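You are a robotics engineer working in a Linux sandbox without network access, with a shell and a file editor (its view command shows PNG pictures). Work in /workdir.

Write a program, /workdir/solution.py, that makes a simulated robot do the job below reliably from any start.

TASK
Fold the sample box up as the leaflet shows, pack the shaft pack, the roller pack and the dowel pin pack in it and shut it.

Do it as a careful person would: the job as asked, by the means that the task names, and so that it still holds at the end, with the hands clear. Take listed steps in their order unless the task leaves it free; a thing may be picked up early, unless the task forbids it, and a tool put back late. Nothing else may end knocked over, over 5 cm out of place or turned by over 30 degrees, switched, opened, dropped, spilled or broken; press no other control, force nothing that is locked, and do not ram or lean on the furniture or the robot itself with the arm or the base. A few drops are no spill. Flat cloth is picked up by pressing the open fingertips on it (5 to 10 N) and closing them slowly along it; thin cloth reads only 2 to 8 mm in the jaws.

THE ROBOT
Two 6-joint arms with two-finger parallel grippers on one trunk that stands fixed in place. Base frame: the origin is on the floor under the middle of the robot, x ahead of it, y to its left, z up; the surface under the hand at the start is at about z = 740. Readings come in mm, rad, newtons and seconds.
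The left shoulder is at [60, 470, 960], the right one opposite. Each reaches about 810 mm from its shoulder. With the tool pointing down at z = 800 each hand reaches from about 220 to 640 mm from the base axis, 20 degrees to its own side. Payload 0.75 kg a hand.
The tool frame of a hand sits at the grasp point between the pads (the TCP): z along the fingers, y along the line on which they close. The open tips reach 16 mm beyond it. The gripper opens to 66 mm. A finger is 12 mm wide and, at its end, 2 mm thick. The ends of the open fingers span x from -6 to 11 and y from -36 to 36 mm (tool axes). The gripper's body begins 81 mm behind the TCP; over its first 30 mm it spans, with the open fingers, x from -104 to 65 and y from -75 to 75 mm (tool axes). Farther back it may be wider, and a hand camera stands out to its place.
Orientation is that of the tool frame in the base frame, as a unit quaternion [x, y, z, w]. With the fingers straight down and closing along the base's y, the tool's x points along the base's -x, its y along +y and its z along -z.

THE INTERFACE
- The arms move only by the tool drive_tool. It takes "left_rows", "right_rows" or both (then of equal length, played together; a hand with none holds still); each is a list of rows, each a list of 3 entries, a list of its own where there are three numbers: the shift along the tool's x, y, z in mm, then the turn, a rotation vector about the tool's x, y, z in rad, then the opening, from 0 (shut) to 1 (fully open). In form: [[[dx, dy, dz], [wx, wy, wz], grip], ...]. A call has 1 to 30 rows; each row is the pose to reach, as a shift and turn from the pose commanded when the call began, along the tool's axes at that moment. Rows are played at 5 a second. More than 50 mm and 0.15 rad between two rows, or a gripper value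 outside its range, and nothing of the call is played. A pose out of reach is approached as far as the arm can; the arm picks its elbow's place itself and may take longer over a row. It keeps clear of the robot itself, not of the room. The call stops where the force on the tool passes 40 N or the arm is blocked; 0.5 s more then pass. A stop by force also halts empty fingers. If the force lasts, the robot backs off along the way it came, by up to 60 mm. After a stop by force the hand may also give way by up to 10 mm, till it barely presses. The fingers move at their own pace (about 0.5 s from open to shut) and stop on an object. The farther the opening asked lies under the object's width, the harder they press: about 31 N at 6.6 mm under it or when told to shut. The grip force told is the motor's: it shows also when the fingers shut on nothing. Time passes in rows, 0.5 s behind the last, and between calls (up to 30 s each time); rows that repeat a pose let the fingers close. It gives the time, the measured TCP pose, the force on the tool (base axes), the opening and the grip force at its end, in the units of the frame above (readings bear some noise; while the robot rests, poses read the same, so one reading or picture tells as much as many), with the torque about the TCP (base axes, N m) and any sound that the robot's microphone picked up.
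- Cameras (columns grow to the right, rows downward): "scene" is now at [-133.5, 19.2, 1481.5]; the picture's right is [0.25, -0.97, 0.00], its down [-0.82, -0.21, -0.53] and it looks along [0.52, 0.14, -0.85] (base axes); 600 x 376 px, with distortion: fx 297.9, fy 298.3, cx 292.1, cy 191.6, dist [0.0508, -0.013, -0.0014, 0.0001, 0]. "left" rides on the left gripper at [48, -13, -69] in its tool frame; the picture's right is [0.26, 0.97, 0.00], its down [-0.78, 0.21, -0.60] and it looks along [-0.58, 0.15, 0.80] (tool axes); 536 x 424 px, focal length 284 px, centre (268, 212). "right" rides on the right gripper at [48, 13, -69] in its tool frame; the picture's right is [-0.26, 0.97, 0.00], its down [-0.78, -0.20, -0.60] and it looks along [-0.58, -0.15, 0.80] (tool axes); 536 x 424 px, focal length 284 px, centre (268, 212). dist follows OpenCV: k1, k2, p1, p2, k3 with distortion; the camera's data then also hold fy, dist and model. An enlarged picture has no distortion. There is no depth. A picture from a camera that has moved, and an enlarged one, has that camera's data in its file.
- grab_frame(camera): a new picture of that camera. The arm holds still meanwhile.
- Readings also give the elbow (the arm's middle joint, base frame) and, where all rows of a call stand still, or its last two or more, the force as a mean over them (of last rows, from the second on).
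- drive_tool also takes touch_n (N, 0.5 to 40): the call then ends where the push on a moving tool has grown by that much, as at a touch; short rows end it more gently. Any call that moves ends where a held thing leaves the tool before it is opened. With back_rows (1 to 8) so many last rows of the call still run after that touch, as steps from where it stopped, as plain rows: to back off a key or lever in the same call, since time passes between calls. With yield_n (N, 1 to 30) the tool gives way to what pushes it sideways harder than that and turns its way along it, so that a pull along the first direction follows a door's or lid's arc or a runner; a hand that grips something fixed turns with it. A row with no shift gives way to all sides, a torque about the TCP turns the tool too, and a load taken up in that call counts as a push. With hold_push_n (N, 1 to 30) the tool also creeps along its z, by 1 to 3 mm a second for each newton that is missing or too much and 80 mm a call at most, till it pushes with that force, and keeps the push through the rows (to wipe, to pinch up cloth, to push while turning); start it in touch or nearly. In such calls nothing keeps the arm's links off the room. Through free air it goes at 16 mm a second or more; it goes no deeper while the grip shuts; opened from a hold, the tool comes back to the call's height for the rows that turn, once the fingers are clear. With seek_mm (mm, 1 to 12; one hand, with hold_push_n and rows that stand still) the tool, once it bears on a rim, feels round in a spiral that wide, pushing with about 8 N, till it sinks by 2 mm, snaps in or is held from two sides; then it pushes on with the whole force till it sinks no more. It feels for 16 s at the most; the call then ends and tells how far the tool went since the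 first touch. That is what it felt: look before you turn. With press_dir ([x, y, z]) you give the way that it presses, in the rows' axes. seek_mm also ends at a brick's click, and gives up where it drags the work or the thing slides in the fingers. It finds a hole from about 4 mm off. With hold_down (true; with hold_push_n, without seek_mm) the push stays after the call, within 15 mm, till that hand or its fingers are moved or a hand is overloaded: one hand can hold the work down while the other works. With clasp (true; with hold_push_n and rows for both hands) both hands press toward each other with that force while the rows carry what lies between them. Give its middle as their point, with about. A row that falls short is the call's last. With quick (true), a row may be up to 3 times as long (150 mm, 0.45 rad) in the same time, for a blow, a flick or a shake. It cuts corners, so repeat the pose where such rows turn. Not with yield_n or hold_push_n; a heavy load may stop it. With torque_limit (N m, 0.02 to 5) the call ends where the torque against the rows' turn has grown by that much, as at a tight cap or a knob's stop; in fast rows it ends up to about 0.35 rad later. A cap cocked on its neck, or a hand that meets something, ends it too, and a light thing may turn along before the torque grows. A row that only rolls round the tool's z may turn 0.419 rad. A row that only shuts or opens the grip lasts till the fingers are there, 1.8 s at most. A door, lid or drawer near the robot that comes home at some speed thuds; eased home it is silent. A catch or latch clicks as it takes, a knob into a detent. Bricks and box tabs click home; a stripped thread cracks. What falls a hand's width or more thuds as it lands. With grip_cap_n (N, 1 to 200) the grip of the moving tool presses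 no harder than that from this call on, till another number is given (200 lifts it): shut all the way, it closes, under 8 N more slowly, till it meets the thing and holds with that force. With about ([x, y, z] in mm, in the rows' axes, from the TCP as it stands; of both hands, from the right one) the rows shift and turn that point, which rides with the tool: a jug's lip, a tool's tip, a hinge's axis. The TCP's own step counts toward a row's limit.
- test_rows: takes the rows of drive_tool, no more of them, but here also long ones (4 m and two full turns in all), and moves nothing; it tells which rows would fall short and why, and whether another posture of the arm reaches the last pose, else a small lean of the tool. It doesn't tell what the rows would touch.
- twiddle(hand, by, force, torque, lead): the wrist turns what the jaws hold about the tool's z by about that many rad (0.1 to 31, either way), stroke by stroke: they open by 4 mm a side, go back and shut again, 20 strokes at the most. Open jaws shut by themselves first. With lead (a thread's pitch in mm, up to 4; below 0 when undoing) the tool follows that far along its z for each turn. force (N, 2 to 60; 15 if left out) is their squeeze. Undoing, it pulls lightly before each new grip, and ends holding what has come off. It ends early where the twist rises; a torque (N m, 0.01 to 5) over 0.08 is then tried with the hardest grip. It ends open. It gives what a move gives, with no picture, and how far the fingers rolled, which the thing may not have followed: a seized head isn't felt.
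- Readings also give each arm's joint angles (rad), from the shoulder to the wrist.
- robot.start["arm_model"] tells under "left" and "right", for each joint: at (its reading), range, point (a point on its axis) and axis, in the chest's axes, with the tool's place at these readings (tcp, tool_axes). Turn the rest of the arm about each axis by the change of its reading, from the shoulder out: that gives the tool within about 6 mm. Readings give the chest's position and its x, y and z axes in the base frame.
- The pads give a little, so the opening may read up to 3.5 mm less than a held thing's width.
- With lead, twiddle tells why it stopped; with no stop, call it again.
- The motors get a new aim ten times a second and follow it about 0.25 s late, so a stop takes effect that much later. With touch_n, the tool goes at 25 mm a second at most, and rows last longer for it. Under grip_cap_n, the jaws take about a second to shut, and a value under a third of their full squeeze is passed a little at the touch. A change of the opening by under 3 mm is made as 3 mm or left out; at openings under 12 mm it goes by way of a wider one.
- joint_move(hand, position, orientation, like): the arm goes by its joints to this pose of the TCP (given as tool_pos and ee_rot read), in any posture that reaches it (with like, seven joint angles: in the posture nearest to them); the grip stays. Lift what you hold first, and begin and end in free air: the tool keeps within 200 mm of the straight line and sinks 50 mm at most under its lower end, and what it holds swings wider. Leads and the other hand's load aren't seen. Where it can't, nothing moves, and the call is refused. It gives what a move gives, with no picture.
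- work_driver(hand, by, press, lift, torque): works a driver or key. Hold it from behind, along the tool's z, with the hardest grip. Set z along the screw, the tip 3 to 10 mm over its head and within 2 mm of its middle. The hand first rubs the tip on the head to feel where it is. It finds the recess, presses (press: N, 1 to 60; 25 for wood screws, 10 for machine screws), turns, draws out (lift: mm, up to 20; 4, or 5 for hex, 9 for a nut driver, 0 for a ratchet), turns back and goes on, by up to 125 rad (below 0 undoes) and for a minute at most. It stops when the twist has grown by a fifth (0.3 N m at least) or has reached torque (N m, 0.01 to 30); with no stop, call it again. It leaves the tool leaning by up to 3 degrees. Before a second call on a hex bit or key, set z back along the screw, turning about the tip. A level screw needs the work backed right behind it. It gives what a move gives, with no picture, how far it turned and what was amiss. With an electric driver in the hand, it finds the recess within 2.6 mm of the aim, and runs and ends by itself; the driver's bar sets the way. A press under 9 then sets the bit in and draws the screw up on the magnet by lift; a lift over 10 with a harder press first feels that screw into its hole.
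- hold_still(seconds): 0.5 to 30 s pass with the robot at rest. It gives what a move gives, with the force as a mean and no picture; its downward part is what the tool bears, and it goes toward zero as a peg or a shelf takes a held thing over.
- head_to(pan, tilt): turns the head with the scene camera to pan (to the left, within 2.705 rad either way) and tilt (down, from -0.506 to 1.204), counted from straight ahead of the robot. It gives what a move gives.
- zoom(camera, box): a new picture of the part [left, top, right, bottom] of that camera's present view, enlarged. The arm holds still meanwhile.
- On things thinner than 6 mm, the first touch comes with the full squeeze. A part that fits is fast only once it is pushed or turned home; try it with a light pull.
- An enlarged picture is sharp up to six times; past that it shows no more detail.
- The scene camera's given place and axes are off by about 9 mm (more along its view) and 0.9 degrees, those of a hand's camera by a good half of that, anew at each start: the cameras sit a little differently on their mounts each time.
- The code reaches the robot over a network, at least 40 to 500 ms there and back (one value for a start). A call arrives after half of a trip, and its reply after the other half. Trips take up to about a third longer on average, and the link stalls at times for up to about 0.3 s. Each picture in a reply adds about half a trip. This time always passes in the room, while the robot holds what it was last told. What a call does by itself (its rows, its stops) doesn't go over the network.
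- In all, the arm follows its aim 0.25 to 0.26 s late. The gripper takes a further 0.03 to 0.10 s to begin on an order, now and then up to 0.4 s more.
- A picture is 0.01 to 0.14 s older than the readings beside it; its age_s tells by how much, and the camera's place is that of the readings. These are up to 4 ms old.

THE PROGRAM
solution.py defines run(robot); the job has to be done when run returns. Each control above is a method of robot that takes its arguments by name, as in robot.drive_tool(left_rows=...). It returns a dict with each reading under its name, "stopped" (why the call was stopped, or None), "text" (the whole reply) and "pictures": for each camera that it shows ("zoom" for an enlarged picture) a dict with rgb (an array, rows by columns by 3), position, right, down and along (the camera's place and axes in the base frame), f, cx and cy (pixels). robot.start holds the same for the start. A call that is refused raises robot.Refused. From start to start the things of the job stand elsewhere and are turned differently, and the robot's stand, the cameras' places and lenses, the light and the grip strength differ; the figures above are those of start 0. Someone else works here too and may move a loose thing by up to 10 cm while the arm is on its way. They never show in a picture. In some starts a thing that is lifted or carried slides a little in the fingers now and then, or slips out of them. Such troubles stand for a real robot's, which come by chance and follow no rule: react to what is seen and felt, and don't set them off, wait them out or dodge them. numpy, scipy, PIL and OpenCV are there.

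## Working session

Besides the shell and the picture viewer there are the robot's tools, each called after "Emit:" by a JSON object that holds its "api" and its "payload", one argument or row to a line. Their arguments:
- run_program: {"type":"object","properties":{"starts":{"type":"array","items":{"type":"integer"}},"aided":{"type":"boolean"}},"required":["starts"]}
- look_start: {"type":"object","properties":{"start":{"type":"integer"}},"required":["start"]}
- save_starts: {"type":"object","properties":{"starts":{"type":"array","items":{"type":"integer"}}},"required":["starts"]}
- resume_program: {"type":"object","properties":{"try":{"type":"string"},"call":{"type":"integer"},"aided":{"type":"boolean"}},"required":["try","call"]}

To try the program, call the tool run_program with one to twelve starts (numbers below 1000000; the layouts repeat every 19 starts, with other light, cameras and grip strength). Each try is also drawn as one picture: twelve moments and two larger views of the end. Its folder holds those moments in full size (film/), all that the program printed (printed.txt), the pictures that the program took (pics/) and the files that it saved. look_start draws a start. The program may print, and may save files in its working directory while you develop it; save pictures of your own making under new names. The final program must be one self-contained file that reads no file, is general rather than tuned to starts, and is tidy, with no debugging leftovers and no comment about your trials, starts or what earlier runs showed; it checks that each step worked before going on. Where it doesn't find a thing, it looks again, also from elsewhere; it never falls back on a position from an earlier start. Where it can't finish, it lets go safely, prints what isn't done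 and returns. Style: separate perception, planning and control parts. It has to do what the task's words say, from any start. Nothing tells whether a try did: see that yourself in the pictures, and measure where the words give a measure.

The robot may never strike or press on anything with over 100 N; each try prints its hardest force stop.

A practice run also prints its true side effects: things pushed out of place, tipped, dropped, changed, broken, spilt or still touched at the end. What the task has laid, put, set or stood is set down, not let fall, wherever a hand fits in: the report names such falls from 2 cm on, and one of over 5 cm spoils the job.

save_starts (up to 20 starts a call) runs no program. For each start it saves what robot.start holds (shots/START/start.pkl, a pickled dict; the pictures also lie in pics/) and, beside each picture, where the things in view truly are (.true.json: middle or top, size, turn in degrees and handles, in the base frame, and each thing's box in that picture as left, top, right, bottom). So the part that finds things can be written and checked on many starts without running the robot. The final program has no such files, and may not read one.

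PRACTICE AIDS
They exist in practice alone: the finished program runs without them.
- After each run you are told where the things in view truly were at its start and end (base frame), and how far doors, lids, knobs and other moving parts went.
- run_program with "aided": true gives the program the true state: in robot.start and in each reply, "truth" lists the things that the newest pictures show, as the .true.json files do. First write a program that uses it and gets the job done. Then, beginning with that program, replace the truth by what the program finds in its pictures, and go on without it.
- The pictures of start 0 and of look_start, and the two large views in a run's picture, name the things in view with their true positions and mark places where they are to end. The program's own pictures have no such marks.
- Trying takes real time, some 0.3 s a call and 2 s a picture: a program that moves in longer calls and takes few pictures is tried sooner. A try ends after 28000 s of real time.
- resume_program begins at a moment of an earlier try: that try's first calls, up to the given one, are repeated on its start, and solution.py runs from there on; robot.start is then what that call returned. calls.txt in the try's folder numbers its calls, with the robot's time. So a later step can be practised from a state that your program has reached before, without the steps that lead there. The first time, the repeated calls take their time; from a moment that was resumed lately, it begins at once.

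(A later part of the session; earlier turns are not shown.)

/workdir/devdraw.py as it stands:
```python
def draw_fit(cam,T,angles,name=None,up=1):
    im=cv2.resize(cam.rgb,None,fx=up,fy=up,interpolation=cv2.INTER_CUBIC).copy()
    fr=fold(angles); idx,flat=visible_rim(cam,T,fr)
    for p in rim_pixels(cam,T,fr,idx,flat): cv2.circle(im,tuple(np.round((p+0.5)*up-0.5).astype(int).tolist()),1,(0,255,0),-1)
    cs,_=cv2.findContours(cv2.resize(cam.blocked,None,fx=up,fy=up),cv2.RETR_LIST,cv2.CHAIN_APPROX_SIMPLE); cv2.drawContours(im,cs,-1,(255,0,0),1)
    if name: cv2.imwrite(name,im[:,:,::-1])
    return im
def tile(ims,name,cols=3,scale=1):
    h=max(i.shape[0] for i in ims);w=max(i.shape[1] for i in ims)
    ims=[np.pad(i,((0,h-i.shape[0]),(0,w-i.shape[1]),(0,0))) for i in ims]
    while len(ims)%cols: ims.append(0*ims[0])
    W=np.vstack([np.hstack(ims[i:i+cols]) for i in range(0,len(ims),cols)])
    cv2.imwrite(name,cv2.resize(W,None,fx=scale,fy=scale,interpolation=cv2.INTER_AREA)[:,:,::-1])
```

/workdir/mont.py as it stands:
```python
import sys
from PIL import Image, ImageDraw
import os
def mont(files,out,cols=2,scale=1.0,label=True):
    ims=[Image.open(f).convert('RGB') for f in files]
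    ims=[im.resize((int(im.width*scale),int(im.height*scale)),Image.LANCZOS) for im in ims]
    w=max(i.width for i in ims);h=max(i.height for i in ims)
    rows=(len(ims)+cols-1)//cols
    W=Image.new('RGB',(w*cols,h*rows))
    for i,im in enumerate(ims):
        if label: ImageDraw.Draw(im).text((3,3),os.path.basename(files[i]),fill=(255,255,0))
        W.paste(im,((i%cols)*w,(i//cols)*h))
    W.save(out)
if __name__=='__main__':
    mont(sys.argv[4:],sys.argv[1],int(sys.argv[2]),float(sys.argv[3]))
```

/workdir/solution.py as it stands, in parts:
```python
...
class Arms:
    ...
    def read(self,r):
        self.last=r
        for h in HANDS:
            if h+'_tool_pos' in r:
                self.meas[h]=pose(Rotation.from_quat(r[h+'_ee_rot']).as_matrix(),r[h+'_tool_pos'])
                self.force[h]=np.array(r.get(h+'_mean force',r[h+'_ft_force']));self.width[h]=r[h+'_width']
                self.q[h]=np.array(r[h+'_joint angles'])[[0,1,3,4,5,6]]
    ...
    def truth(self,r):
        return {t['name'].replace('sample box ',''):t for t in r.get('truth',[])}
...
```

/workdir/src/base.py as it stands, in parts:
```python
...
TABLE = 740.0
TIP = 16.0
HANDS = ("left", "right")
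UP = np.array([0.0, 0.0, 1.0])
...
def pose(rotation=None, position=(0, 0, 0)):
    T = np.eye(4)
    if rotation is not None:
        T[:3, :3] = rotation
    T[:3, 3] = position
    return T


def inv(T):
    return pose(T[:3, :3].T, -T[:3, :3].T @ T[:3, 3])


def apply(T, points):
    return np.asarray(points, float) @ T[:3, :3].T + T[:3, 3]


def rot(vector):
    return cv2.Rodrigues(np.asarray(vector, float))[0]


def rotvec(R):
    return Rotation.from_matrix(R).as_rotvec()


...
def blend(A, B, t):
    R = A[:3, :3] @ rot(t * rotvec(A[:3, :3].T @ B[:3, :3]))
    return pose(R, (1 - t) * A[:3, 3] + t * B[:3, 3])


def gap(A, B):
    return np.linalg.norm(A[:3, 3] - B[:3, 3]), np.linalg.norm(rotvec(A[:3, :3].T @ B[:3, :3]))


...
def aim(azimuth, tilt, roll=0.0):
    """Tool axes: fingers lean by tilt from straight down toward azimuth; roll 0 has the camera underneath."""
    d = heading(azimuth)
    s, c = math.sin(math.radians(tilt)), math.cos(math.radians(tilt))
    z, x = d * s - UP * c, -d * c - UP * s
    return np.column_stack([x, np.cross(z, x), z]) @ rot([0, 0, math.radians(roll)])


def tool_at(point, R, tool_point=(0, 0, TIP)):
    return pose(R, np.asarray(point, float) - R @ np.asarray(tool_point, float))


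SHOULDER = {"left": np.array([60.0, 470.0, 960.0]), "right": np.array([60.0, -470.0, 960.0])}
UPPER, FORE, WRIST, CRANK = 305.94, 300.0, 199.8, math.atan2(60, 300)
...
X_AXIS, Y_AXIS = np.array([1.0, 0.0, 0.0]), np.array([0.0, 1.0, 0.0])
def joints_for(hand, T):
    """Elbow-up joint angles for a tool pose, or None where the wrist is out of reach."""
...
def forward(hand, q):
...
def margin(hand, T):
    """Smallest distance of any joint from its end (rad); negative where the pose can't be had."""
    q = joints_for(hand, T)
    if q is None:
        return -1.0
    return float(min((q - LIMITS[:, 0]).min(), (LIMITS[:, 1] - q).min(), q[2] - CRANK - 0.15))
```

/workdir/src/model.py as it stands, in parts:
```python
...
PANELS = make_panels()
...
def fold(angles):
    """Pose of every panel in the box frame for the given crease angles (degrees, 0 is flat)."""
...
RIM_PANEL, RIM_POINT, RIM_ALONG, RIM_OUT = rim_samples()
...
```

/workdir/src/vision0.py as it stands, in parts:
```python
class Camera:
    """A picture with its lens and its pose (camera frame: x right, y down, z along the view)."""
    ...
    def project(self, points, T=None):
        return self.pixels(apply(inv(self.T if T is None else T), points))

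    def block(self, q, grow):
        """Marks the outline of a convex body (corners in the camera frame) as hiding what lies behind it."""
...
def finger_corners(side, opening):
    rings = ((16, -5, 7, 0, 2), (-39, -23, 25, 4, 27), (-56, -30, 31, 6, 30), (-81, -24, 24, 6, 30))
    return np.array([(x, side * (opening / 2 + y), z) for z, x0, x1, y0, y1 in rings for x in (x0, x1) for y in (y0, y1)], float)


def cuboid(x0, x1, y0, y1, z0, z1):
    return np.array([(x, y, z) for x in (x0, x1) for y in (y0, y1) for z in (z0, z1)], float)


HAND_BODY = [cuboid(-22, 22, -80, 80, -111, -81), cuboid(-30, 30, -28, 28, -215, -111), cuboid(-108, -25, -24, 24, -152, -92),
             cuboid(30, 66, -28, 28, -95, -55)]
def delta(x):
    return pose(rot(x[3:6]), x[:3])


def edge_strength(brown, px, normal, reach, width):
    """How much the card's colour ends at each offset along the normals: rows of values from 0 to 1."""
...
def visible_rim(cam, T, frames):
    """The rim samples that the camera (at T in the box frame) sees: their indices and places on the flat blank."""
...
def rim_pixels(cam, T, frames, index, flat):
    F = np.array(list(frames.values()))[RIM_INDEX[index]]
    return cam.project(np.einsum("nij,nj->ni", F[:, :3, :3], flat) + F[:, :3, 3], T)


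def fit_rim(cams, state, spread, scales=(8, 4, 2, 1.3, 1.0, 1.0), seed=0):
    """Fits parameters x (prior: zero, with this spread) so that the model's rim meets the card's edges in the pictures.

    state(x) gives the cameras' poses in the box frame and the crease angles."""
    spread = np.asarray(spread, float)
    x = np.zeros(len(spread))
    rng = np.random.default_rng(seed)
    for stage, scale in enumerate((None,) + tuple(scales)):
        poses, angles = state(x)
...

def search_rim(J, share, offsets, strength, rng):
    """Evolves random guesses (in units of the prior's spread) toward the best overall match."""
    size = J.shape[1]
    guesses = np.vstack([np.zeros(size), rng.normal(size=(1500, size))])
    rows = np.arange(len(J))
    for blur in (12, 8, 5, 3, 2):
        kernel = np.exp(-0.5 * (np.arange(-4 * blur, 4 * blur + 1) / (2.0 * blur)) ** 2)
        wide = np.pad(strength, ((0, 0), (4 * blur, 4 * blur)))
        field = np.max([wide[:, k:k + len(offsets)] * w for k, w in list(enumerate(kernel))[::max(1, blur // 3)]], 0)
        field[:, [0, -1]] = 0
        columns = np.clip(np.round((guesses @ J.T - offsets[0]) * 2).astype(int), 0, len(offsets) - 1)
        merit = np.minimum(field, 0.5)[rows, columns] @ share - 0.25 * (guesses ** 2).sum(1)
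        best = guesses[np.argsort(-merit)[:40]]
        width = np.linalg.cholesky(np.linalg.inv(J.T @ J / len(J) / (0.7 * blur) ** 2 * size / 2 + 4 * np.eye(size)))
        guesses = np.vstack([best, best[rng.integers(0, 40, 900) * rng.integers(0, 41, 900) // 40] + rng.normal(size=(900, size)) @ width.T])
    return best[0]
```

View /tmp/a.png

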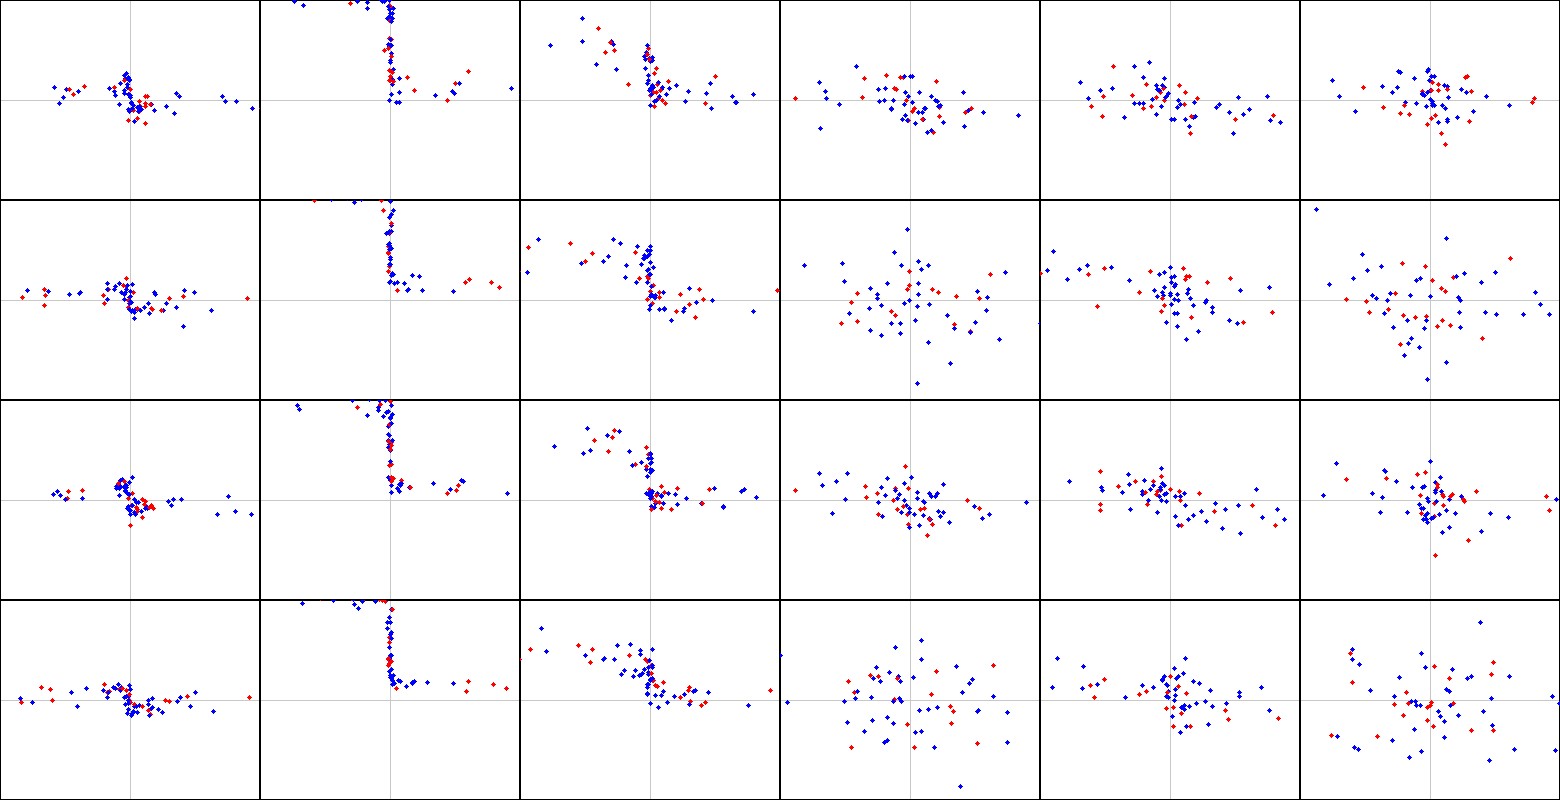

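```bash
cd /workdir
python3 - <<'E'
s=open('/workdir/src/vision0.py').read()
a=s.index('def fit_rim'); b=s.index('def search_rim')
new='''def fit_rim(cam, state, root, scales=(5, 3, 2, 1.3, 1.0, 1.0)):
    """Fits y (prior: zero, covariance root @ root.T) so that the model's rim meets the card's edges in the picture.

    state(y) gives the camera's pose in the box frame and the crease angles."""
    size = len(root)
    unit_steps = np.linalg.norm(root, axis=1) * 0.01
    z = np.zeros(size)
    for scale in (None,) + tuple(scales):
        y = root @ z
        T, angles = state(y)
        frames = fold(angles)
        index, flat = visible_rim(cam, T, frames)
        if len(index) < 8:
            return None
        px = rim_pixels(cam, T, frames, index, flat)
        along = rim_pixels(cam, T, frames, index, flat + RIM_ALONG[index]) - px
        out = rim_pixels(cam, T, frames, index, flat + RIM_OUT[index]) - px
        length = np.linalg.norm(along, axis=1, keepdims=True) + 1e-9
        normal = along[:, ::-1] * [1, -1] / length
        normal *= np.sign((normal * out).sum(1, keepdims=True))
        share = np.minimum(length[:, 0] * 1.25, 1.0)
        columns = []
        for k, h in enumerate(unit_steps):
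            moved, bent = state(y + np.eye(size)[k] * h)
            nudged = rim_pixels(cam, moved, frames if bent == angles else fold(bent), index, flat)
            columns.append(((nudged - px) * normal).sum(1) / h)
        J = np.column_stack(columns) @ root
        if scale is None:
            reach = int(np.clip(2.5 * np.percentile(np.linalg.norm(J, axis=1), 90), 12, 80))
            z = search_rim(J, share, *edge_strength(cam.brown, px, normal, reach, 2.5))
            continue
        offsets, strength = edge_strength(cam.brown, px, normal, math.ceil(3 * scale), 1.5 if scale < 3 else 2.5)
        step = np.zeros(size)
        for _ in range(5):
            p = strength ** 3 * np.exp(-0.5 * ((offsets - (J @ step)[:, None]) / scale) ** 2)
            mass = p.sum(1)
            target = (p * offsets).sum(1) / (mass + 1e-9)
            hit = share * mass / (mass + 0.02)
            H = J.T @ (J * hit[:, None]) / (2 * scale ** 2) + np.eye(size)
            step = np.linalg.solve(H, J.T @ (hit * target) / (2 * scale ** 2) - z)
        z = z + step
    owners = RIM_PANEL[index]
    return dict(y=root @ z, cov=root @ np.linalg.inv(H) @ root.T, surprise=float(z @ z), score=hit.sum() / share.sum(), count=hit.sum(),
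                panels={n: (hit[owners == n].sum(), share[owners == n].sum()) for n in set(owners)})


'''
s=s[:a]+new+s[b:]
s=s.replace("def search_rim(J, share, offsets, strength, rng):","def search_rim(J, share, offsets, strength):").replace("    size = J.shape[1]\n","    size, rng = J.shape[1], np.random.default_rng(0)\n")
s+='''

CREASES = [n for n in PANELS if n != "base" and not n.startswith("tab")]


class World:
    """One Kalman filter over the box's pose, its creases, the arms' joint offsets and the cameras' mounts."""

    BOX, SCENE = slice(0, 6), slice(6, 12)
    ARM = {"left": slice(12, 25), "right": slice(25, 38)}
    FOLDS = slice(38, 38 + len(CREASES))

    def __init__(self):
        arm = [0.012, 0.012, 0.012, 0.035, 0.035, 0.045] + [4.0] * 3 + [0.007] * 3 + [0.004]
        spread = [300, 300, 0.1, 2e-4, 2e-4, 1.0] + [7, 7, 10, 0.012, 0.012, 0.012] + arm + arm + [0.05] * len(CREASES)
        self.x = np.zeros(len(spread))
        self.P = np.diag(np.square(spread))
        self.x[2] = TABLE

    def box(self, x=None):
        x = self.x if x is None else x
        return pose(rot(UP * x[5]) @ rot([x[3], x[4], 0]), x[:3])

    def yaw(self):
        return math.degrees(self.x[5])

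    def angles(self, x=None):
        return dict(zip(CREASES, (self.x if x is None else x)[self.FOLDS].tolist()))

    def frame(self, panel):
        return self.box() @ fold(self.angles())[panel]

    def sigma(self, crease):
        k = self.FOLDS.start + CREASES.index(crease)
        return math.sqrt(self.P[k, k])

    def reset(self, k, value, spread):
        self.x[k] = value
        self.P[k, :] = self.P[:, k] = 0
        self.P[k, k] = spread ** 2

    def expect(self, **creases):
        """Sets what is believed of creases that were moved: name=(degrees, spread)."""
        for name, (value, spread) in creases.items():
            self.reset(self.FOLDS.start + CREASES.index(name), value, spread)

    def place(self, T, mm, degrees):
        """Sets what is believed of the box's pose after it may have moved."""
        for k, value, spread in ((0, T[0, 3], mm), (1, T[1, 3], mm), (5, math.atan2(T[1, 0], T[0, 0]), math.radians(degrees))):
            self.reset(k, value, spread)

    def joint_error(self, hand, q, x=None):
        """What has to be added to the joint readings to get the true angles."""
        p = (self.x if x is None else x)[self.ARM[hand]]
        error = p[:6].copy()
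        error[1] += p[12] * (0.75 * math.sin(q[1] + CRANK) + 0.35 * math.sin(q[1] + q[2]) - 0.85)
        return error

    def tool(self, hand, q, read, x=None):
        """True tool pose from the joint angles and the tool pose that were read."""
        return forward(hand, q + self.joint_error(hand, q, x))[0] @ inv(forward(hand, q)[0]) @ read

    def camera(self, cam, x=None):
        x = self.x if x is None else x
        if cam.hand is None:
            return cam.T @ delta(x[self.SCENE])
        return self.tool(cam.hand, cam.q, cam.T, x) @ delta(x[self.ARM[cam.hand]][6:12])

    def see_box(self, cam, least=0.4):
        """Fits the box in a picture and takes the result in, if enough of the rim was found."""
        T0, angles = inv(self.box()) @ self.camera(cam), self.x[self.FOLDS].copy()
        free = np.flatnonzero(np.diag(self.P)[self.FOLDS] > 0.01)

        def observed(x):
            D = inv(T0) @ inv(self.box(x)) @ self.camera(cam, x)
            return np.r_[D[:3, 3], rotvec(D[:3, :3]), (x[self.FOLDS] - angles)[free]]

        def state(y):
            bent = angles.copy()
            bent[free] += y[6:]
            return T0 @ delta(y), dict(zip(CREASES, bent.tolist()))

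        H = self.jacobian(observed)
        noise = [0.5] * 3 + [0.0015] * 3 if cam.hand else [0.3] * 3 + [0.0004] * 3
        S = H @ self.P @ H.T + np.diag(np.square(noise + [0.3] * len(free)))
        fit = fit_rim(cam, state, np.linalg.cholesky(S))
        if fit is None or fit["score"] < least or fit["count"] < 12:
            return None
        K = self.P @ H.T @ np.linalg.inv(S)
        self.x = self.x + K @ fit["y"]
        self.P = self.P - K @ (S - fit["cov"]) @ K.T
        self.P = (self.P + self.P.T) / 2
        return fit

    def jacobian(self, function):
        base = function(self.x)
        return np.column_stack([(function(self.x + step) - base) / 1e-4 for step in np.eye(len(self.x)) * 1e-4])
'''
open('/workdir/src/vision.py','w').write(s)
E
cat > src/control.py <<'E'


class Stopped(Exception):
    """A move ended early: a force stop, or a pose out of reach."""


def joints_near(hand, T, near):
    """Of the two wrist postures for a pose, the one nearer to the given joint angles."""
    q = joints_for(hand, T)
    if q is None:
        return None
    other = q * [1, 1, 1, 1, -1, 1] - np.array([0, 0, 0, 1, 0, 1]) * np.copysign(math.pi, q)
    return min((q, other), key=lambda c: np.abs(c - near)[3:].sum())


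class Arm:
    """What is known of one arm: readings, the last command and the friction in its joints."""

    def __init__(self, hand):
        self.hand = hand
        self.lag = np.radians([[-0.11, 0.22, 0.05, -0.12, -0.13, -0.05], [0.11, 1.62, 0.80, 0.12, 0.15, 0.05]])
        self.way = np.zeros(6)
        self.q = self.read = self.command = self.goal = self.wanted = self.width = self.force = None
        self.grip = 1.0

    def take(self, reply):
        h = self.hand
        self.q = np.delete(np.array(reply[h + "_joint angles"], float), 2)
        self.read = pose(forward(h, self.q)[0][:3, :3], reply[h + "_tool_pos"])
        self.width = reply[h + "_width"]
        self.force = np.array(reply.get(h + "_mean force", reply[h + "_ft_force"]))

    def ahead(self, q, way):
        """The joint command that brings the joints to q when they move this way (-1 to 1 each)."""
        return q - (self.lag[0] * (1 + way) + self.lag[1] * (1 - way)) / 2


class Control:
    """Moves the hands along true poses, making up for joint offsets and friction."""

    def __init__(self, robot, world):
        self.robot, self.world = robot, world
        self.arms = {h: Arm(h) for h in HANDS}
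        self.take(robot.start)
        for h, arm in self.arms.items():
            arm.command, arm.wanted, arm.goal = arm.read.copy(), arm.q.copy(), self.tool(h)

    def take(self, reply):
        self.reply = reply
        for arm in self.arms.values():
            arm.take(reply)

    def tool(self, hand):
        arm = self.arms[hand]
        return self.world.tool(hand, arm.q, arm.read)

    def readings_for(self, hand, T, near=None):
        q = joints_for(hand, T) if near is None else joints_near(hand, T, near)
        if q is None:
            raise Stopped(f"the {hand} hand can't reach {np.round(T[:3, 3])}")
        return q - self.world.joint_error(hand, q)

    def jump(self, hand, T):
        """Goes to a pose by the joints, through free air."""
        arm = self.arms[hand]
        q = self.readings_for(hand, T)
        way = np.clip((q - arm.q) / 0.01, -1, 1)
        C = forward(hand, arm.ahead(q, way))[0]
        self.take(self.robot.joint_move(hand=hand, position=C[:3, 3].tolist(), like=np.insert(q, 2, 0).tolist(),
                                        orientation=Rotation.from_matrix(C[:3, :3]).as_quat().tolist()))
        arm.command, arm.goal, arm.wanted, arm.way = C, T, q, way

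    def go(self, left=None, right=None, step=30.0, spin=0.11, hold=0, free=False, **options):
        """Plays a path for one hand or both: a pose, or a list of poses or (pose, opening) with None for unchanged."""
        paths = {h: p if isinstance(p, list) else [p] for h, p in (("left", left), ("right", right)) if p is not None}
        rows = self.rows(paths, step, spin, hold, free)
        for first in range(0, len(next(iter(rows.values()))), 30):
            chunk = {h: r[first:first + 30] for h, r in rows.items()}
            arguments = {}
            for h, part in chunk.items():
                moves = [(inv(self.arms[h].command) @ row["command"], row["grip"]) for row in part]
                arguments[h + "_rows"] = [[D[:3, 3].tolist(), rotvec(D[:3, :3]).tolist(), float(g)] for D, g in moves]
            self.take(self.robot.drive_tool(**arguments, **options))
            for h, part in chunk.items():
                vars(self.arms[h]).update(part[-1])
            trouble = self.reply["stopped"] or next((v for k, v in self.reply.items() if "out of reach" in k), None)
            if trouble:
                for h in chunk:
                    arm = self.arms[h]
                    arm.command, arm.wanted, arm.goal = arm.read.copy(), arm.q.copy(), self.tool(h)
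                raise Stopped(trouble)

    def rows(self, paths, step, spin, hold, free):
        now = {h: (self.arms[h].goal, self.arms[h].grip) for h in paths}
        dense = {h: [] for h in paths}
        for i in range(max(len(p) for p in paths.values())):
            then = {}
            for h, path in paths.items():
                entry = path[min(i, len(path) - 1)]
                T, grip = entry if isinstance(entry, tuple) else (entry, None)
                then[h] = (now[h][0] if T is None else T, now[h][1] if grip is None else grip)
            count = max(1, *(math.ceil(max(np.array(gap(now[h][0], then[h][0])) / (step, spin)) - 1e-6) for h in paths))
            for h in paths:
                dense[h] += [(blend(now[h][0], then[h][0], k / count), then[h][1]) for k in range(1, count + 1)]
            now = then
        rows = {h: [] for h in paths}
        for h in paths:
            arm = self.arms[h]
            last, way = (arm.q if free else arm.wanted), arm.way
            for T, grip in dense[h] + dense[h][-1:] * hold:
                q = self.readings_for(h, T, last)
                way = np.clip(way + (q - last) / math.radians(0.08), -1, 1)
                rows[h].append(dict(command=forward(h, arm.ahead(q, way))[0], goal=T, wanted=q, way=way, grip=grip))
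                last = q
        return rows
E
cat > src/dev.py <<'E'
import pickle, time, builtins
_f=open('log.txt','w')
def print(*a,**k): builtins.print(*a,**k,file=_f,flush=True)
np.set_printoptions(suppress=True,linewidth=200,precision=2)
TN={'left side':'sideL','right side':'sideR','left front ear':'earFL','right front ear':'earFR','left back ear':'earBL','right back ear':'earBR','front wall':'front','wall top':'top','inner wall':'inner','back wall':'back','lid':'lid','lid flap':'flap','left lid wing':'wingL','right lid wing':'wingR'}
class Spy:
    def __init__(s,robot): s.r=robot; s.n=0; s.start=robot.start; s.Refused=robot.Refused; s.truth={}; s.note(robot.start)
    def note(s,r):
        if r.get('truth') and r.get('pictures'):
            s.fresh={t['name'].replace('sample box ',''):t for t in r['truth']}; s.truth.update(s.fresh)
    def __getattr__(s,name):
        def f(**kw):
            r=getattr(s.r,name)(**kw); s.n+=1; s.note(r)
            ex=[(k,v) for k,v in r.items() if not k.startswith(('left_','right_','text','truth','chest','head','pictures','stopped','clock','left joints','right joints','stops so far','taken'))]
            if ex and name not in('zoom','test_rows'): print('   EXTRA',s.n,ex)
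            return r
        return f
    def tell(s):
        t=getattr(s,'fresh',{}); b=t.get('sample box',{})
        return f"{b.get('centre')} {b.get('yaw')} {b.get('tilt')} "+' '.join(f"{TN.get(k,k)}={v['now']:.0f}" for k,v in t.items() if 'now' in v and abs(v['now'])>0.5)
def show(C,tag,hands=HANDS):
    for h in hands:
        a=C.arms[h];T=C.tool(h)
        d=apply(T,[0,0,TIP])-apply(a.goal,[0,0,TIP]);w=np.degrees(rotvec(T[:3,:3]@a.goal[:3,:3].T))
        print(f"#{C.robot.n} {tag} {h[0]} t={C.reply['clock']} tipbox={np.round(apply(inv(C.world.box())@T,[0,0,TIP]),1)} d={np.round(d,1)} a={np.round(w,1)} F={np.round(a.force,0)} w={a.width} g={C.reply[h+'_grasp_force']}")
E
cat devdraw.py >> src/dev.py
cat > src/eyes.py <<'E'


class Eyes:
    """Takes pictures and hands them to the world's filter."""

    def __init__(self, robot, world, control):
        self.robot, self.world, self.control = robot, world, control

    def picture(self, name, box=None):
        reply = self.robot.zoom(camera=name, box=box) if box else self.robot.grab_frame(camera=name)
        return self.prepare(name, reply["pictures"]["zoom" if box else name])

    def prepare(self, name, picture):
        cam = Camera(picture)
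        cam.hand = None if name == "scene" else name
        cam.q = None if name == "scene" else self.control.arms[name].q.copy()
        to_camera = inv(self.world.camera(cam))
        for hand, arm in self.control.arms.items():
            tool = to_camera @ self.control.tool(hand)
            grow = cam.f[0] * (0.035 if hand == name else 0.012)
            for side in (1, -1):
                cam.block(apply(tool, finger_corners(side, arm.width)), grow)
            if hand != name:
                for body in HAND_BODY:
                    cam.block(apply(tool, body), grow)
                _, elbow, wrist = forward(hand, arm.q)
                for a, b in ((SHOULDER[hand], elbow), (elbow, wrist)):
                    cam.block(apply(to_camera, np.vstack([p + cuboid(-32, 32, -32, 32, -32, 32) for p in (a, b)])), grow)
        if name == "scene":
            cam.block(apply(to_camera, cuboid(-60, 142, -600, 600, 890, 915)), 3)
        return cam

    def look(self, name, box=None, tag=''):
        cam = self.picture(name, box)
        W = self.world
        fit = W.see_box(cam)
        draw_fit(cam, inv(W.box()) @ W.camera(cam), W.angles(), f'fit{self.robot.n:03d}_{name}.png')
        print(f"  #{self.robot.n} {tag} {name}", 'NOFIT' if fit is None else f"s={fit['score']:.2f} n={fit['count']:.0f} z={fit['surprise']:.0f}", np.round(W.x[:2], 1), f'{W.yaw():.1f}',
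              ' '.join(f"{k}={v:.0f}" + (f"~{W.sigma(k):.0f}" if W.sigma(k) > 1.5 else '') for k, v in W.angles().items() if abs(v) > 1), '| T', self.robot.tell())
        return fit

    def scene_zoom(self, centre, radius):
        c = self.scene
        x, y = c.project(np.asarray(centre, float))
        s = c.f[0] * radius / apply(inv(c.T), centre)[2]
        s = min(s, 280)
        x, y = np.clip(x, s, 600 - s), np.clip(y, s * 0.627, 376 - s * 0.627)
        return [int(x - s), int(y - s * 0.627), int(x + s), int(y + s * 0.627)]
E
cat > mk <<'E'
#!/bin/bash
cd /workdir; cat src/base.py src/model.py src/vision.py src/control.py src/dev.py src/eyes.py "$@" > solution.py; python3 -m py_compile solution.py; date
E
chmod +x mk
cat > exp.py <<'E'
def view_pose(target,R,height):
    look=R@np.array([-0.58,0,0.8])
    return tool_at(target-look*height/-look[2],R,(48,0,-69))
def run(robot):
    robot=Spy(robot); W=World(); C=Control(robot,W); E=Eyes(robot,W,C)
    b=robot.truth['sample box']; W.place(pose(rot(UP*math.radians(b['yaw'])),b['centre']),5,1)
    E.scene=E.prepare('scene',robot.start['pictures']['scene'])
    P=lambda u,v,z: apply(W.box(),[u,v,z])
    for az,tilt,roll,u,v in ((-30,0,0,0,0),(-30,-15,-70,0,100),(-60,25,90,-30,0),(30,25,20,30,130),(-110,20,0,0,-60),(180,25,150,-40,100),(-30,-20,30,0,40)):
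        T=view_pose(P(u,v,0),aim(az,tilt,roll),210)
        if margin('left',T)<0.05: print('skip');continue
        C.jump('left',T); show(C,'cal',['left']); E.look('left')
    print(W.x[W.ARM['left']],np.sqrt(np.diag(W.P))[W.ARM['left']])
    # near side, A on base (tool y -> +u or -u)
    def pinch_pose(phi,press,d=6):
        R=W.box()[:3,:3]@rot(Y_AXIS*math.radians(phi))@aim(-90,0)
        s=np.sign((W.box()[:3,:3].T@R)[0,1])
        return tool_at(P(-96.5+d,0,3-press),R,(0,s*33,16))
    C.jump('left',pinch_pose(-1.8,-60)); show(C,'above',['left']); E.look('left')
    C.go(left=pinch_pose(-1.8,-12),hold=1,free=True); show(C,'near',['left']); E.look('left')
    C.go(left=pinch_pose(-1.8,7),step=4,hold=1); show(C,'down',['left']); W.place(W.box(),2,0.5); E.look('left')
    C.go(left=[(None,0)]*8,grip_cap_n=4); show(C,'pinch',['left']); W.place(W.box(),3,1); E.look('left')
    for phi in (3,10,20,30,40):
        C.go(left=pinch_pose(phi,7),spin=0.03,hold=1); show(C,f'phi{phi}',['left']); W.place(W.box(),3,1); W.expect(sideL=(phi*0.6,phi*0.5+2)); E.look('left')
    C.go(left=[(None,1)]*4); show(C,'open',['left']); W.expect(sideL=(20,15)); E.look('left')
    C.go(left=pinch_pose(20,-70)); W.expect(sideL=(20,15)); E.look('left')
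    C.take(robot.hold_still(seconds=20)); E.look('left')
E
./mk exp.py
```

```text
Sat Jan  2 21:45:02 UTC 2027
```

Emit:
{"api": "run_program", "payload": {
  "starts": [8],
  "aided": true
}}

```text
start 8: the program ran to its end; ended at 74 s after 38 calls; force stops 0; side effects: none; picture: runs/011_start8/film.png
truly, at the start (base frame, mm): sample box middle [452.0, 286.0, 741.0], turned 2.0 degrees; shaft pack middle [360.0, 72.0, 752.0], turned 2.0 degrees; sample box inside top [452.0, 288.0, 743.0], turned 2.0 degrees; roller pack middle [487.0, -61.0, 754.0], turned -93.0 degrees; dowel pin pack middle [596.0, -116.0, 750.0], turned -76.0 degrees; sample box back wall middle [449.0, 394.0, 741.0], turned to -0.0 degrees (shut 90.0, open 0.0); sample box right back ear middle [572.0, 397.0, 741.0], turned to 0.0 degrees (shut 90.0, open 0.0); sample box lid middle [446.0, 497.0, 741.0], turned to 0.0 degrees (shut 90.0, open 0.0); sample box right side middle [575.0, 290.0, 741.0], turned to 0.0 degrees (shut 90.0, open 0.0); sample box left back ear middle [326.0, 390.0, 741.0], turned to 0.0 degrees (shut 90.0, open 0.0); sample box right lid wing middle [558.0, 504.0, 741.0], turned to 0.0 degrees (shut 90.0, open 0.0); sample box left side middle [329.0, 282.0, 741.0], turned to 0.0 degrees (shut 90.0, open 0.0); sample box left lid wing middle [333.0, 497.0, 741.0], turned to 0.0 degrees (shut 90.0, open 0.0); sample box front wall middle [455.0, 178.0, 741.0], turned to -0.0 degrees (shut 90.0, open 0.0); sample box right front ear middle [578.0, 182.0, 741.0], turned to -0.0 degrees (shut 90.0, open 0.0); sample box lid flap middle [443.0, 596.0, 741.0], turned to 0.0 degrees (shut 90.0, open 0.0)
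truly, at the end (base frame, mm): sample box middle [464.0, 284.0, 742.0], turned 3.0 degrees; shaft pack middle [361.0, 71.0, 752.0], turned 1.0 degrees; sample box inside top [464.0, 285.0, 743.0], turned 3.0 degrees; roller pack middle [487.0, -61.0, 754.0], turned -93.0 degrees; dowel pin pack middle [596.0, -116.0, 750.0], turned -76.0 degrees; sample box left side middle [341.0, 276.0, 744.0], turned to 6.4 degrees (shut 90.0, open 0.0); sample box left back ear middle [335.0, 384.0, 744.0], turned to 0.0 degrees (shut 90.0, open 0.0); sample box left front ear middle [348.0, 169.0, 744.0], turned to 0.0 degrees (shut 90.0, open 0.0); sample box back wall middle [458.0, 392.0, 742.0], turned to -0.0 degrees (shut 90.0, open 0.0); sample box front wall middle [471.0, 176.0, 742.0], turned to 0.1 degrees (shut 90.0, open 0.0); sample box wall top middle [473.0, 146.0, 742.0], turned to 0.0 degrees (shut 90.0, open 0.0); sample box inner wall middle [474.0, 117.0, 742.0], turned to 0.0 degrees (shut 90.0, open 0.0); sample box left lid wing middle [339.0, 491.0, 742.0], turned to 0.0 degrees (shut 90.0, open 0.0); sample box lid middle [451.0, 495.0, 741.0], turned to 0.0 degrees (shut 90.0, open 0.0); sample box right side middle [587.0, 291.0, 742.0], turned to -0.0 degrees (shut 90.0, open 0.0); sample box right back ear middle [580.0, 399.0, 742.0], turned to 0.0 degrees (shut 90.0, open 0.0)
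truly, parts that move: sample box back wall turns from 90 (shut) to 0 (open) degrees: -0 at the start, -0 to -0 on the way, -0 at the end; sample box right back ear turns from 90 (shut) to 0 (open) degrees: 0 at the start, 0 to 0 on the way, 0 at the end; sample box lid turns from 90 (shut) to 0 (open) degrees: 0 at the start, 0 to 0 on the way, 0 at the end; sample box right side turns from 90 (shut) to 0 (open) degrees: 0 at the start, 0 to 0 on the way, -0 at the end; sample box left back ear turns from 90 (shut) to 0 (open) degrees: 0 at the start, 0 to 0 on the way, 0 at the end; sample box right lid wing turns from 90 (shut) to 0 (open) degrees: 0 at the start, 0 to 0 on the way, 0 at the end; sample box left side turns from 90 (shut) to 0 (open) degrees: 0 at the start, 0 to 22.6 on the way, 6.4 at the end; sample box left lid wing turns from 90 (shut) to 0 (open) degrees: 0 at the start, 0 to 0 on the way, 0 at the end
```

```bash
cd /workdir; cat runs/011*/log.txt; python3 mont.py /tmp/a.png 4 0.7 $(ls runs/011*/fit*.png | tail -n 12)
```

```text
#1 cal l t=1.5 tipbox=[-87.9  55.5 127. ] d=[0.5 0.3 2. ] a=[ 0.  -0.1  0.4] F=[ 8. -3. -2.] w=66.0 g=0.1
  #2  left s=0.71 n=119 z=4 [450.2 286.4] 1.7  | T [452.0, 286.0, 741.0] 2.0 0 
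#3 cal l t=3.7 tipbox=[-51.3  22.  123.1] d=[-0.2  0.6 -0.5] a=[-0.2 -0.1 -0.3] F=[-8.  4. -1.] w=66.0 g=0.0
  #4  left s=0.85 n=141 z=5 [453.7 283.4] 1.4  | T [452.0, 286.0, 741.0] 2.0 0 
#5 cal l t=8.0 tipbox=[ 45.2 111.8 133.4] d=[-0.4 -0.2  0.4] a=[ 0.  -0.1 -0.3] F=[ 9.  0. -1.] w=66.0 g=0.1
  #6  left s=0.65 n=110 z=2 [453.8 283.2] 1.5  | T [452.0, 286.0, 741.0] 2.0 0 
#7 cal l t=12.6 tipbox=[-245.3   56.8  154.9] d=[-0.  -1.   2.9] a=[-0.9 -0.2  0.1] F=[ 3. -6. -0.] w=66.0 g=0.1
  #8  left s=0.70 n=134 z=6 [452.2 283.8] 1.6  | T [452.0, 286.0, 741.0] 2.0 0 
#9 cal l t=16.7 tipbox=[ 86.5 161.3 145.2] d=[-0.4  1.4 -1.3] a=[0.3 0.2 0.1] F=[-12.  -0.  -1.] w=66.0 g=0.0
  #10  left s=0.70 n=155 z=3 [452.3 283.6] 1.4  | T [452.0, 286.0, 741.0] 2.0 0 
#11 cal l t=20.1 tipbox=[-65.7  60.4 115.4] d=[-0.2  0.7 -0. ] a=[-0.3 -0.  -0.2] F=[10. -2. -3.] w=66.0 g=0.0
  #12  left s=0.89 n=139 z=0 [452.1 283.7] 1.4  | T [452.0, 286.0, 741.0] 2.0 0 
#13 cal l t=22.5 tipbox=[ -8.3  93.3 115.6] d=[-0.1 -0.8 -0.3] a=[-0.2  0.1  0.1] F=[-9.  2. -0.] w=66.0 g=0.1
  #14  left s=0.77 n=113 z=1 [452.2 283.7] 1.4  | T [452.0, 286.0, 741.0] 2.0 0 
[-0.01 -0.    0.01  0.04 -0.01  0.03 -3.29 -0.03 10.52 -0.   -0.   -0.    0.01] [0.01 0.   0.   0.   0.   0.01 0.56 0.59 0.59 0.   0.   0.01 0.  ]
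#15 above l t=24.6 tipbox=[-122.1    0.1   63.9] d=[1.4 0.1 1.9] a=[ 0.  -0.2  0.3] F=[ 6. -5. -4.] w=66.0 g=0.1
  #16  left s=0.80 n=96 z=1 [452.4 283.7] 1.4  | T [452.0, 286.0, 741.0] 2.0 0 
#17 near l t=26.4 tipbox=[-125.4    0.9   14.1] d=[-1.9  0.8  0.1] a=[-0.  -0.1 -0.1] F=[ 2. -0.  4.] w=66.0 g=0.1
  #18  left s=0.84 n=95 z=1 [452.3 283.7] 1.4  | T [452.0, 286.0, 741.0] 2.0 0 
#19 down l t=28.7 tipbox=[-123.3    0.8    2.2] d=[0.2 0.8 7.2] a=[-0.1 -0.4  1.1] F=[-10.   8.  30.] w=64.2 g=0.0
  #20  left s=0.82 n=91 z=4 [454.7 282.4] 1.7  | T [455.0, 285.0, 741.0] 2.0 0 
#21 pinch l t=31.4 tipbox=[-120.7    1.8    2.3] d=[ 5.2 -0.1  7.3] a=[-0.5 -0.8  1. ] F=[-13.  10.  28.] w=54.1 g=3.7
  #22  left s=0.82 n=82 z=1 [455.6 282. ] 1.8  | T [456.0, 285.0, 741.0] 2.0 0 
#23 phi3 l t=33.2 tipbox=[-120.4    0.9    4.7] d=[3.  1.  6.9] a=[ 0.  -0.3  0.9] F=[-13.  10.  24.] w=53.9 g=2.7
  #24  left s=0.79 n=66 z=1 [456.8 281.2] 2.1 sideL=5 | T [457.0, 284.0, 741.0] 3.0 0 sideL=5
#25 phi10 l t=35.5 tipbox=[-120.3    1.2    7.8] d=[2.6 1.3 6.1] a=[-0.1 -0.5  0.9] F=[-11.   8.  21.] w=53.9 g=3.1
  #26  left s=0.74 n=61 z=1 [457.6 280.6] 2.3 sideL=12 | T [458.0, 284.0, 741.0] 3.0 0 sideL=12
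#27 phi20 l t=38.5 tipbox=[-119.7    1.8   12.6] d=[1.7 1.9 5.3] a=[ 0.2 -0.3  0.7] F=[-11.   8.  19.] w=53.2 g=4.7
  #28  left s=0.70 n=56 z=1 [458.  280.3] 2.3 sideL=23 | T [459.0, 283.0, 741.0] 3.0 0 sideL=23
#29 phi30 l t=41.6 tipbox=[-117.1    0.1   13. ] d=[2.  0.2 0.5] a=[ 0.  -0.1  0.3] F=[-3.  2.  3.] w=24.6 g=0.0
  #30  left s=0.81 n=39 z=1 [456.7 280.4] 2.3 sideL=8 | T [457.0, 283.0, 742.0] 3.0 0 sideL=6
#31 phi40 l t=44.1 tipbox=[-114.9   -0.8   16.7] d=[ 0.9 -0.7 -0.5] a=[ 0.1 -0.5  0.1] F=[-7.  3.  2.] w=0.0 g=17.9
  #32  left NOFIT [456.7 280.4] 2.3 sideL=24~22 | T [457.0, 283.0, 742.0] 3.0 0 sideL=6
#33 open l t=50.6 tipbox=[-117.6   -1.7   23.9] d=[-1.7 -1.8  6.7] a=[0.5 0.6 0.4] F=[-7.  3. 18.] w=62.0 g=0.0
  #34  left s=0.84 n=73 z=3 [460.5 279.9] 2.8 sideL=7 | T [461.0, 283.0, 742.0] 3.0 0 sideL=6
  #36  left s=0.78 n=81 z=8 [461.5 280.1] 2.8 sideL=6 | T [464.0, 284.0, 742.0] 3.0 0 sideL=6
  #38  left s=0.79 n=83 z=3 [461.8 280.2] 2.8 sideL=6 | T [464.0, 284.0, 742.0] 3.0 0 sideL=6
```

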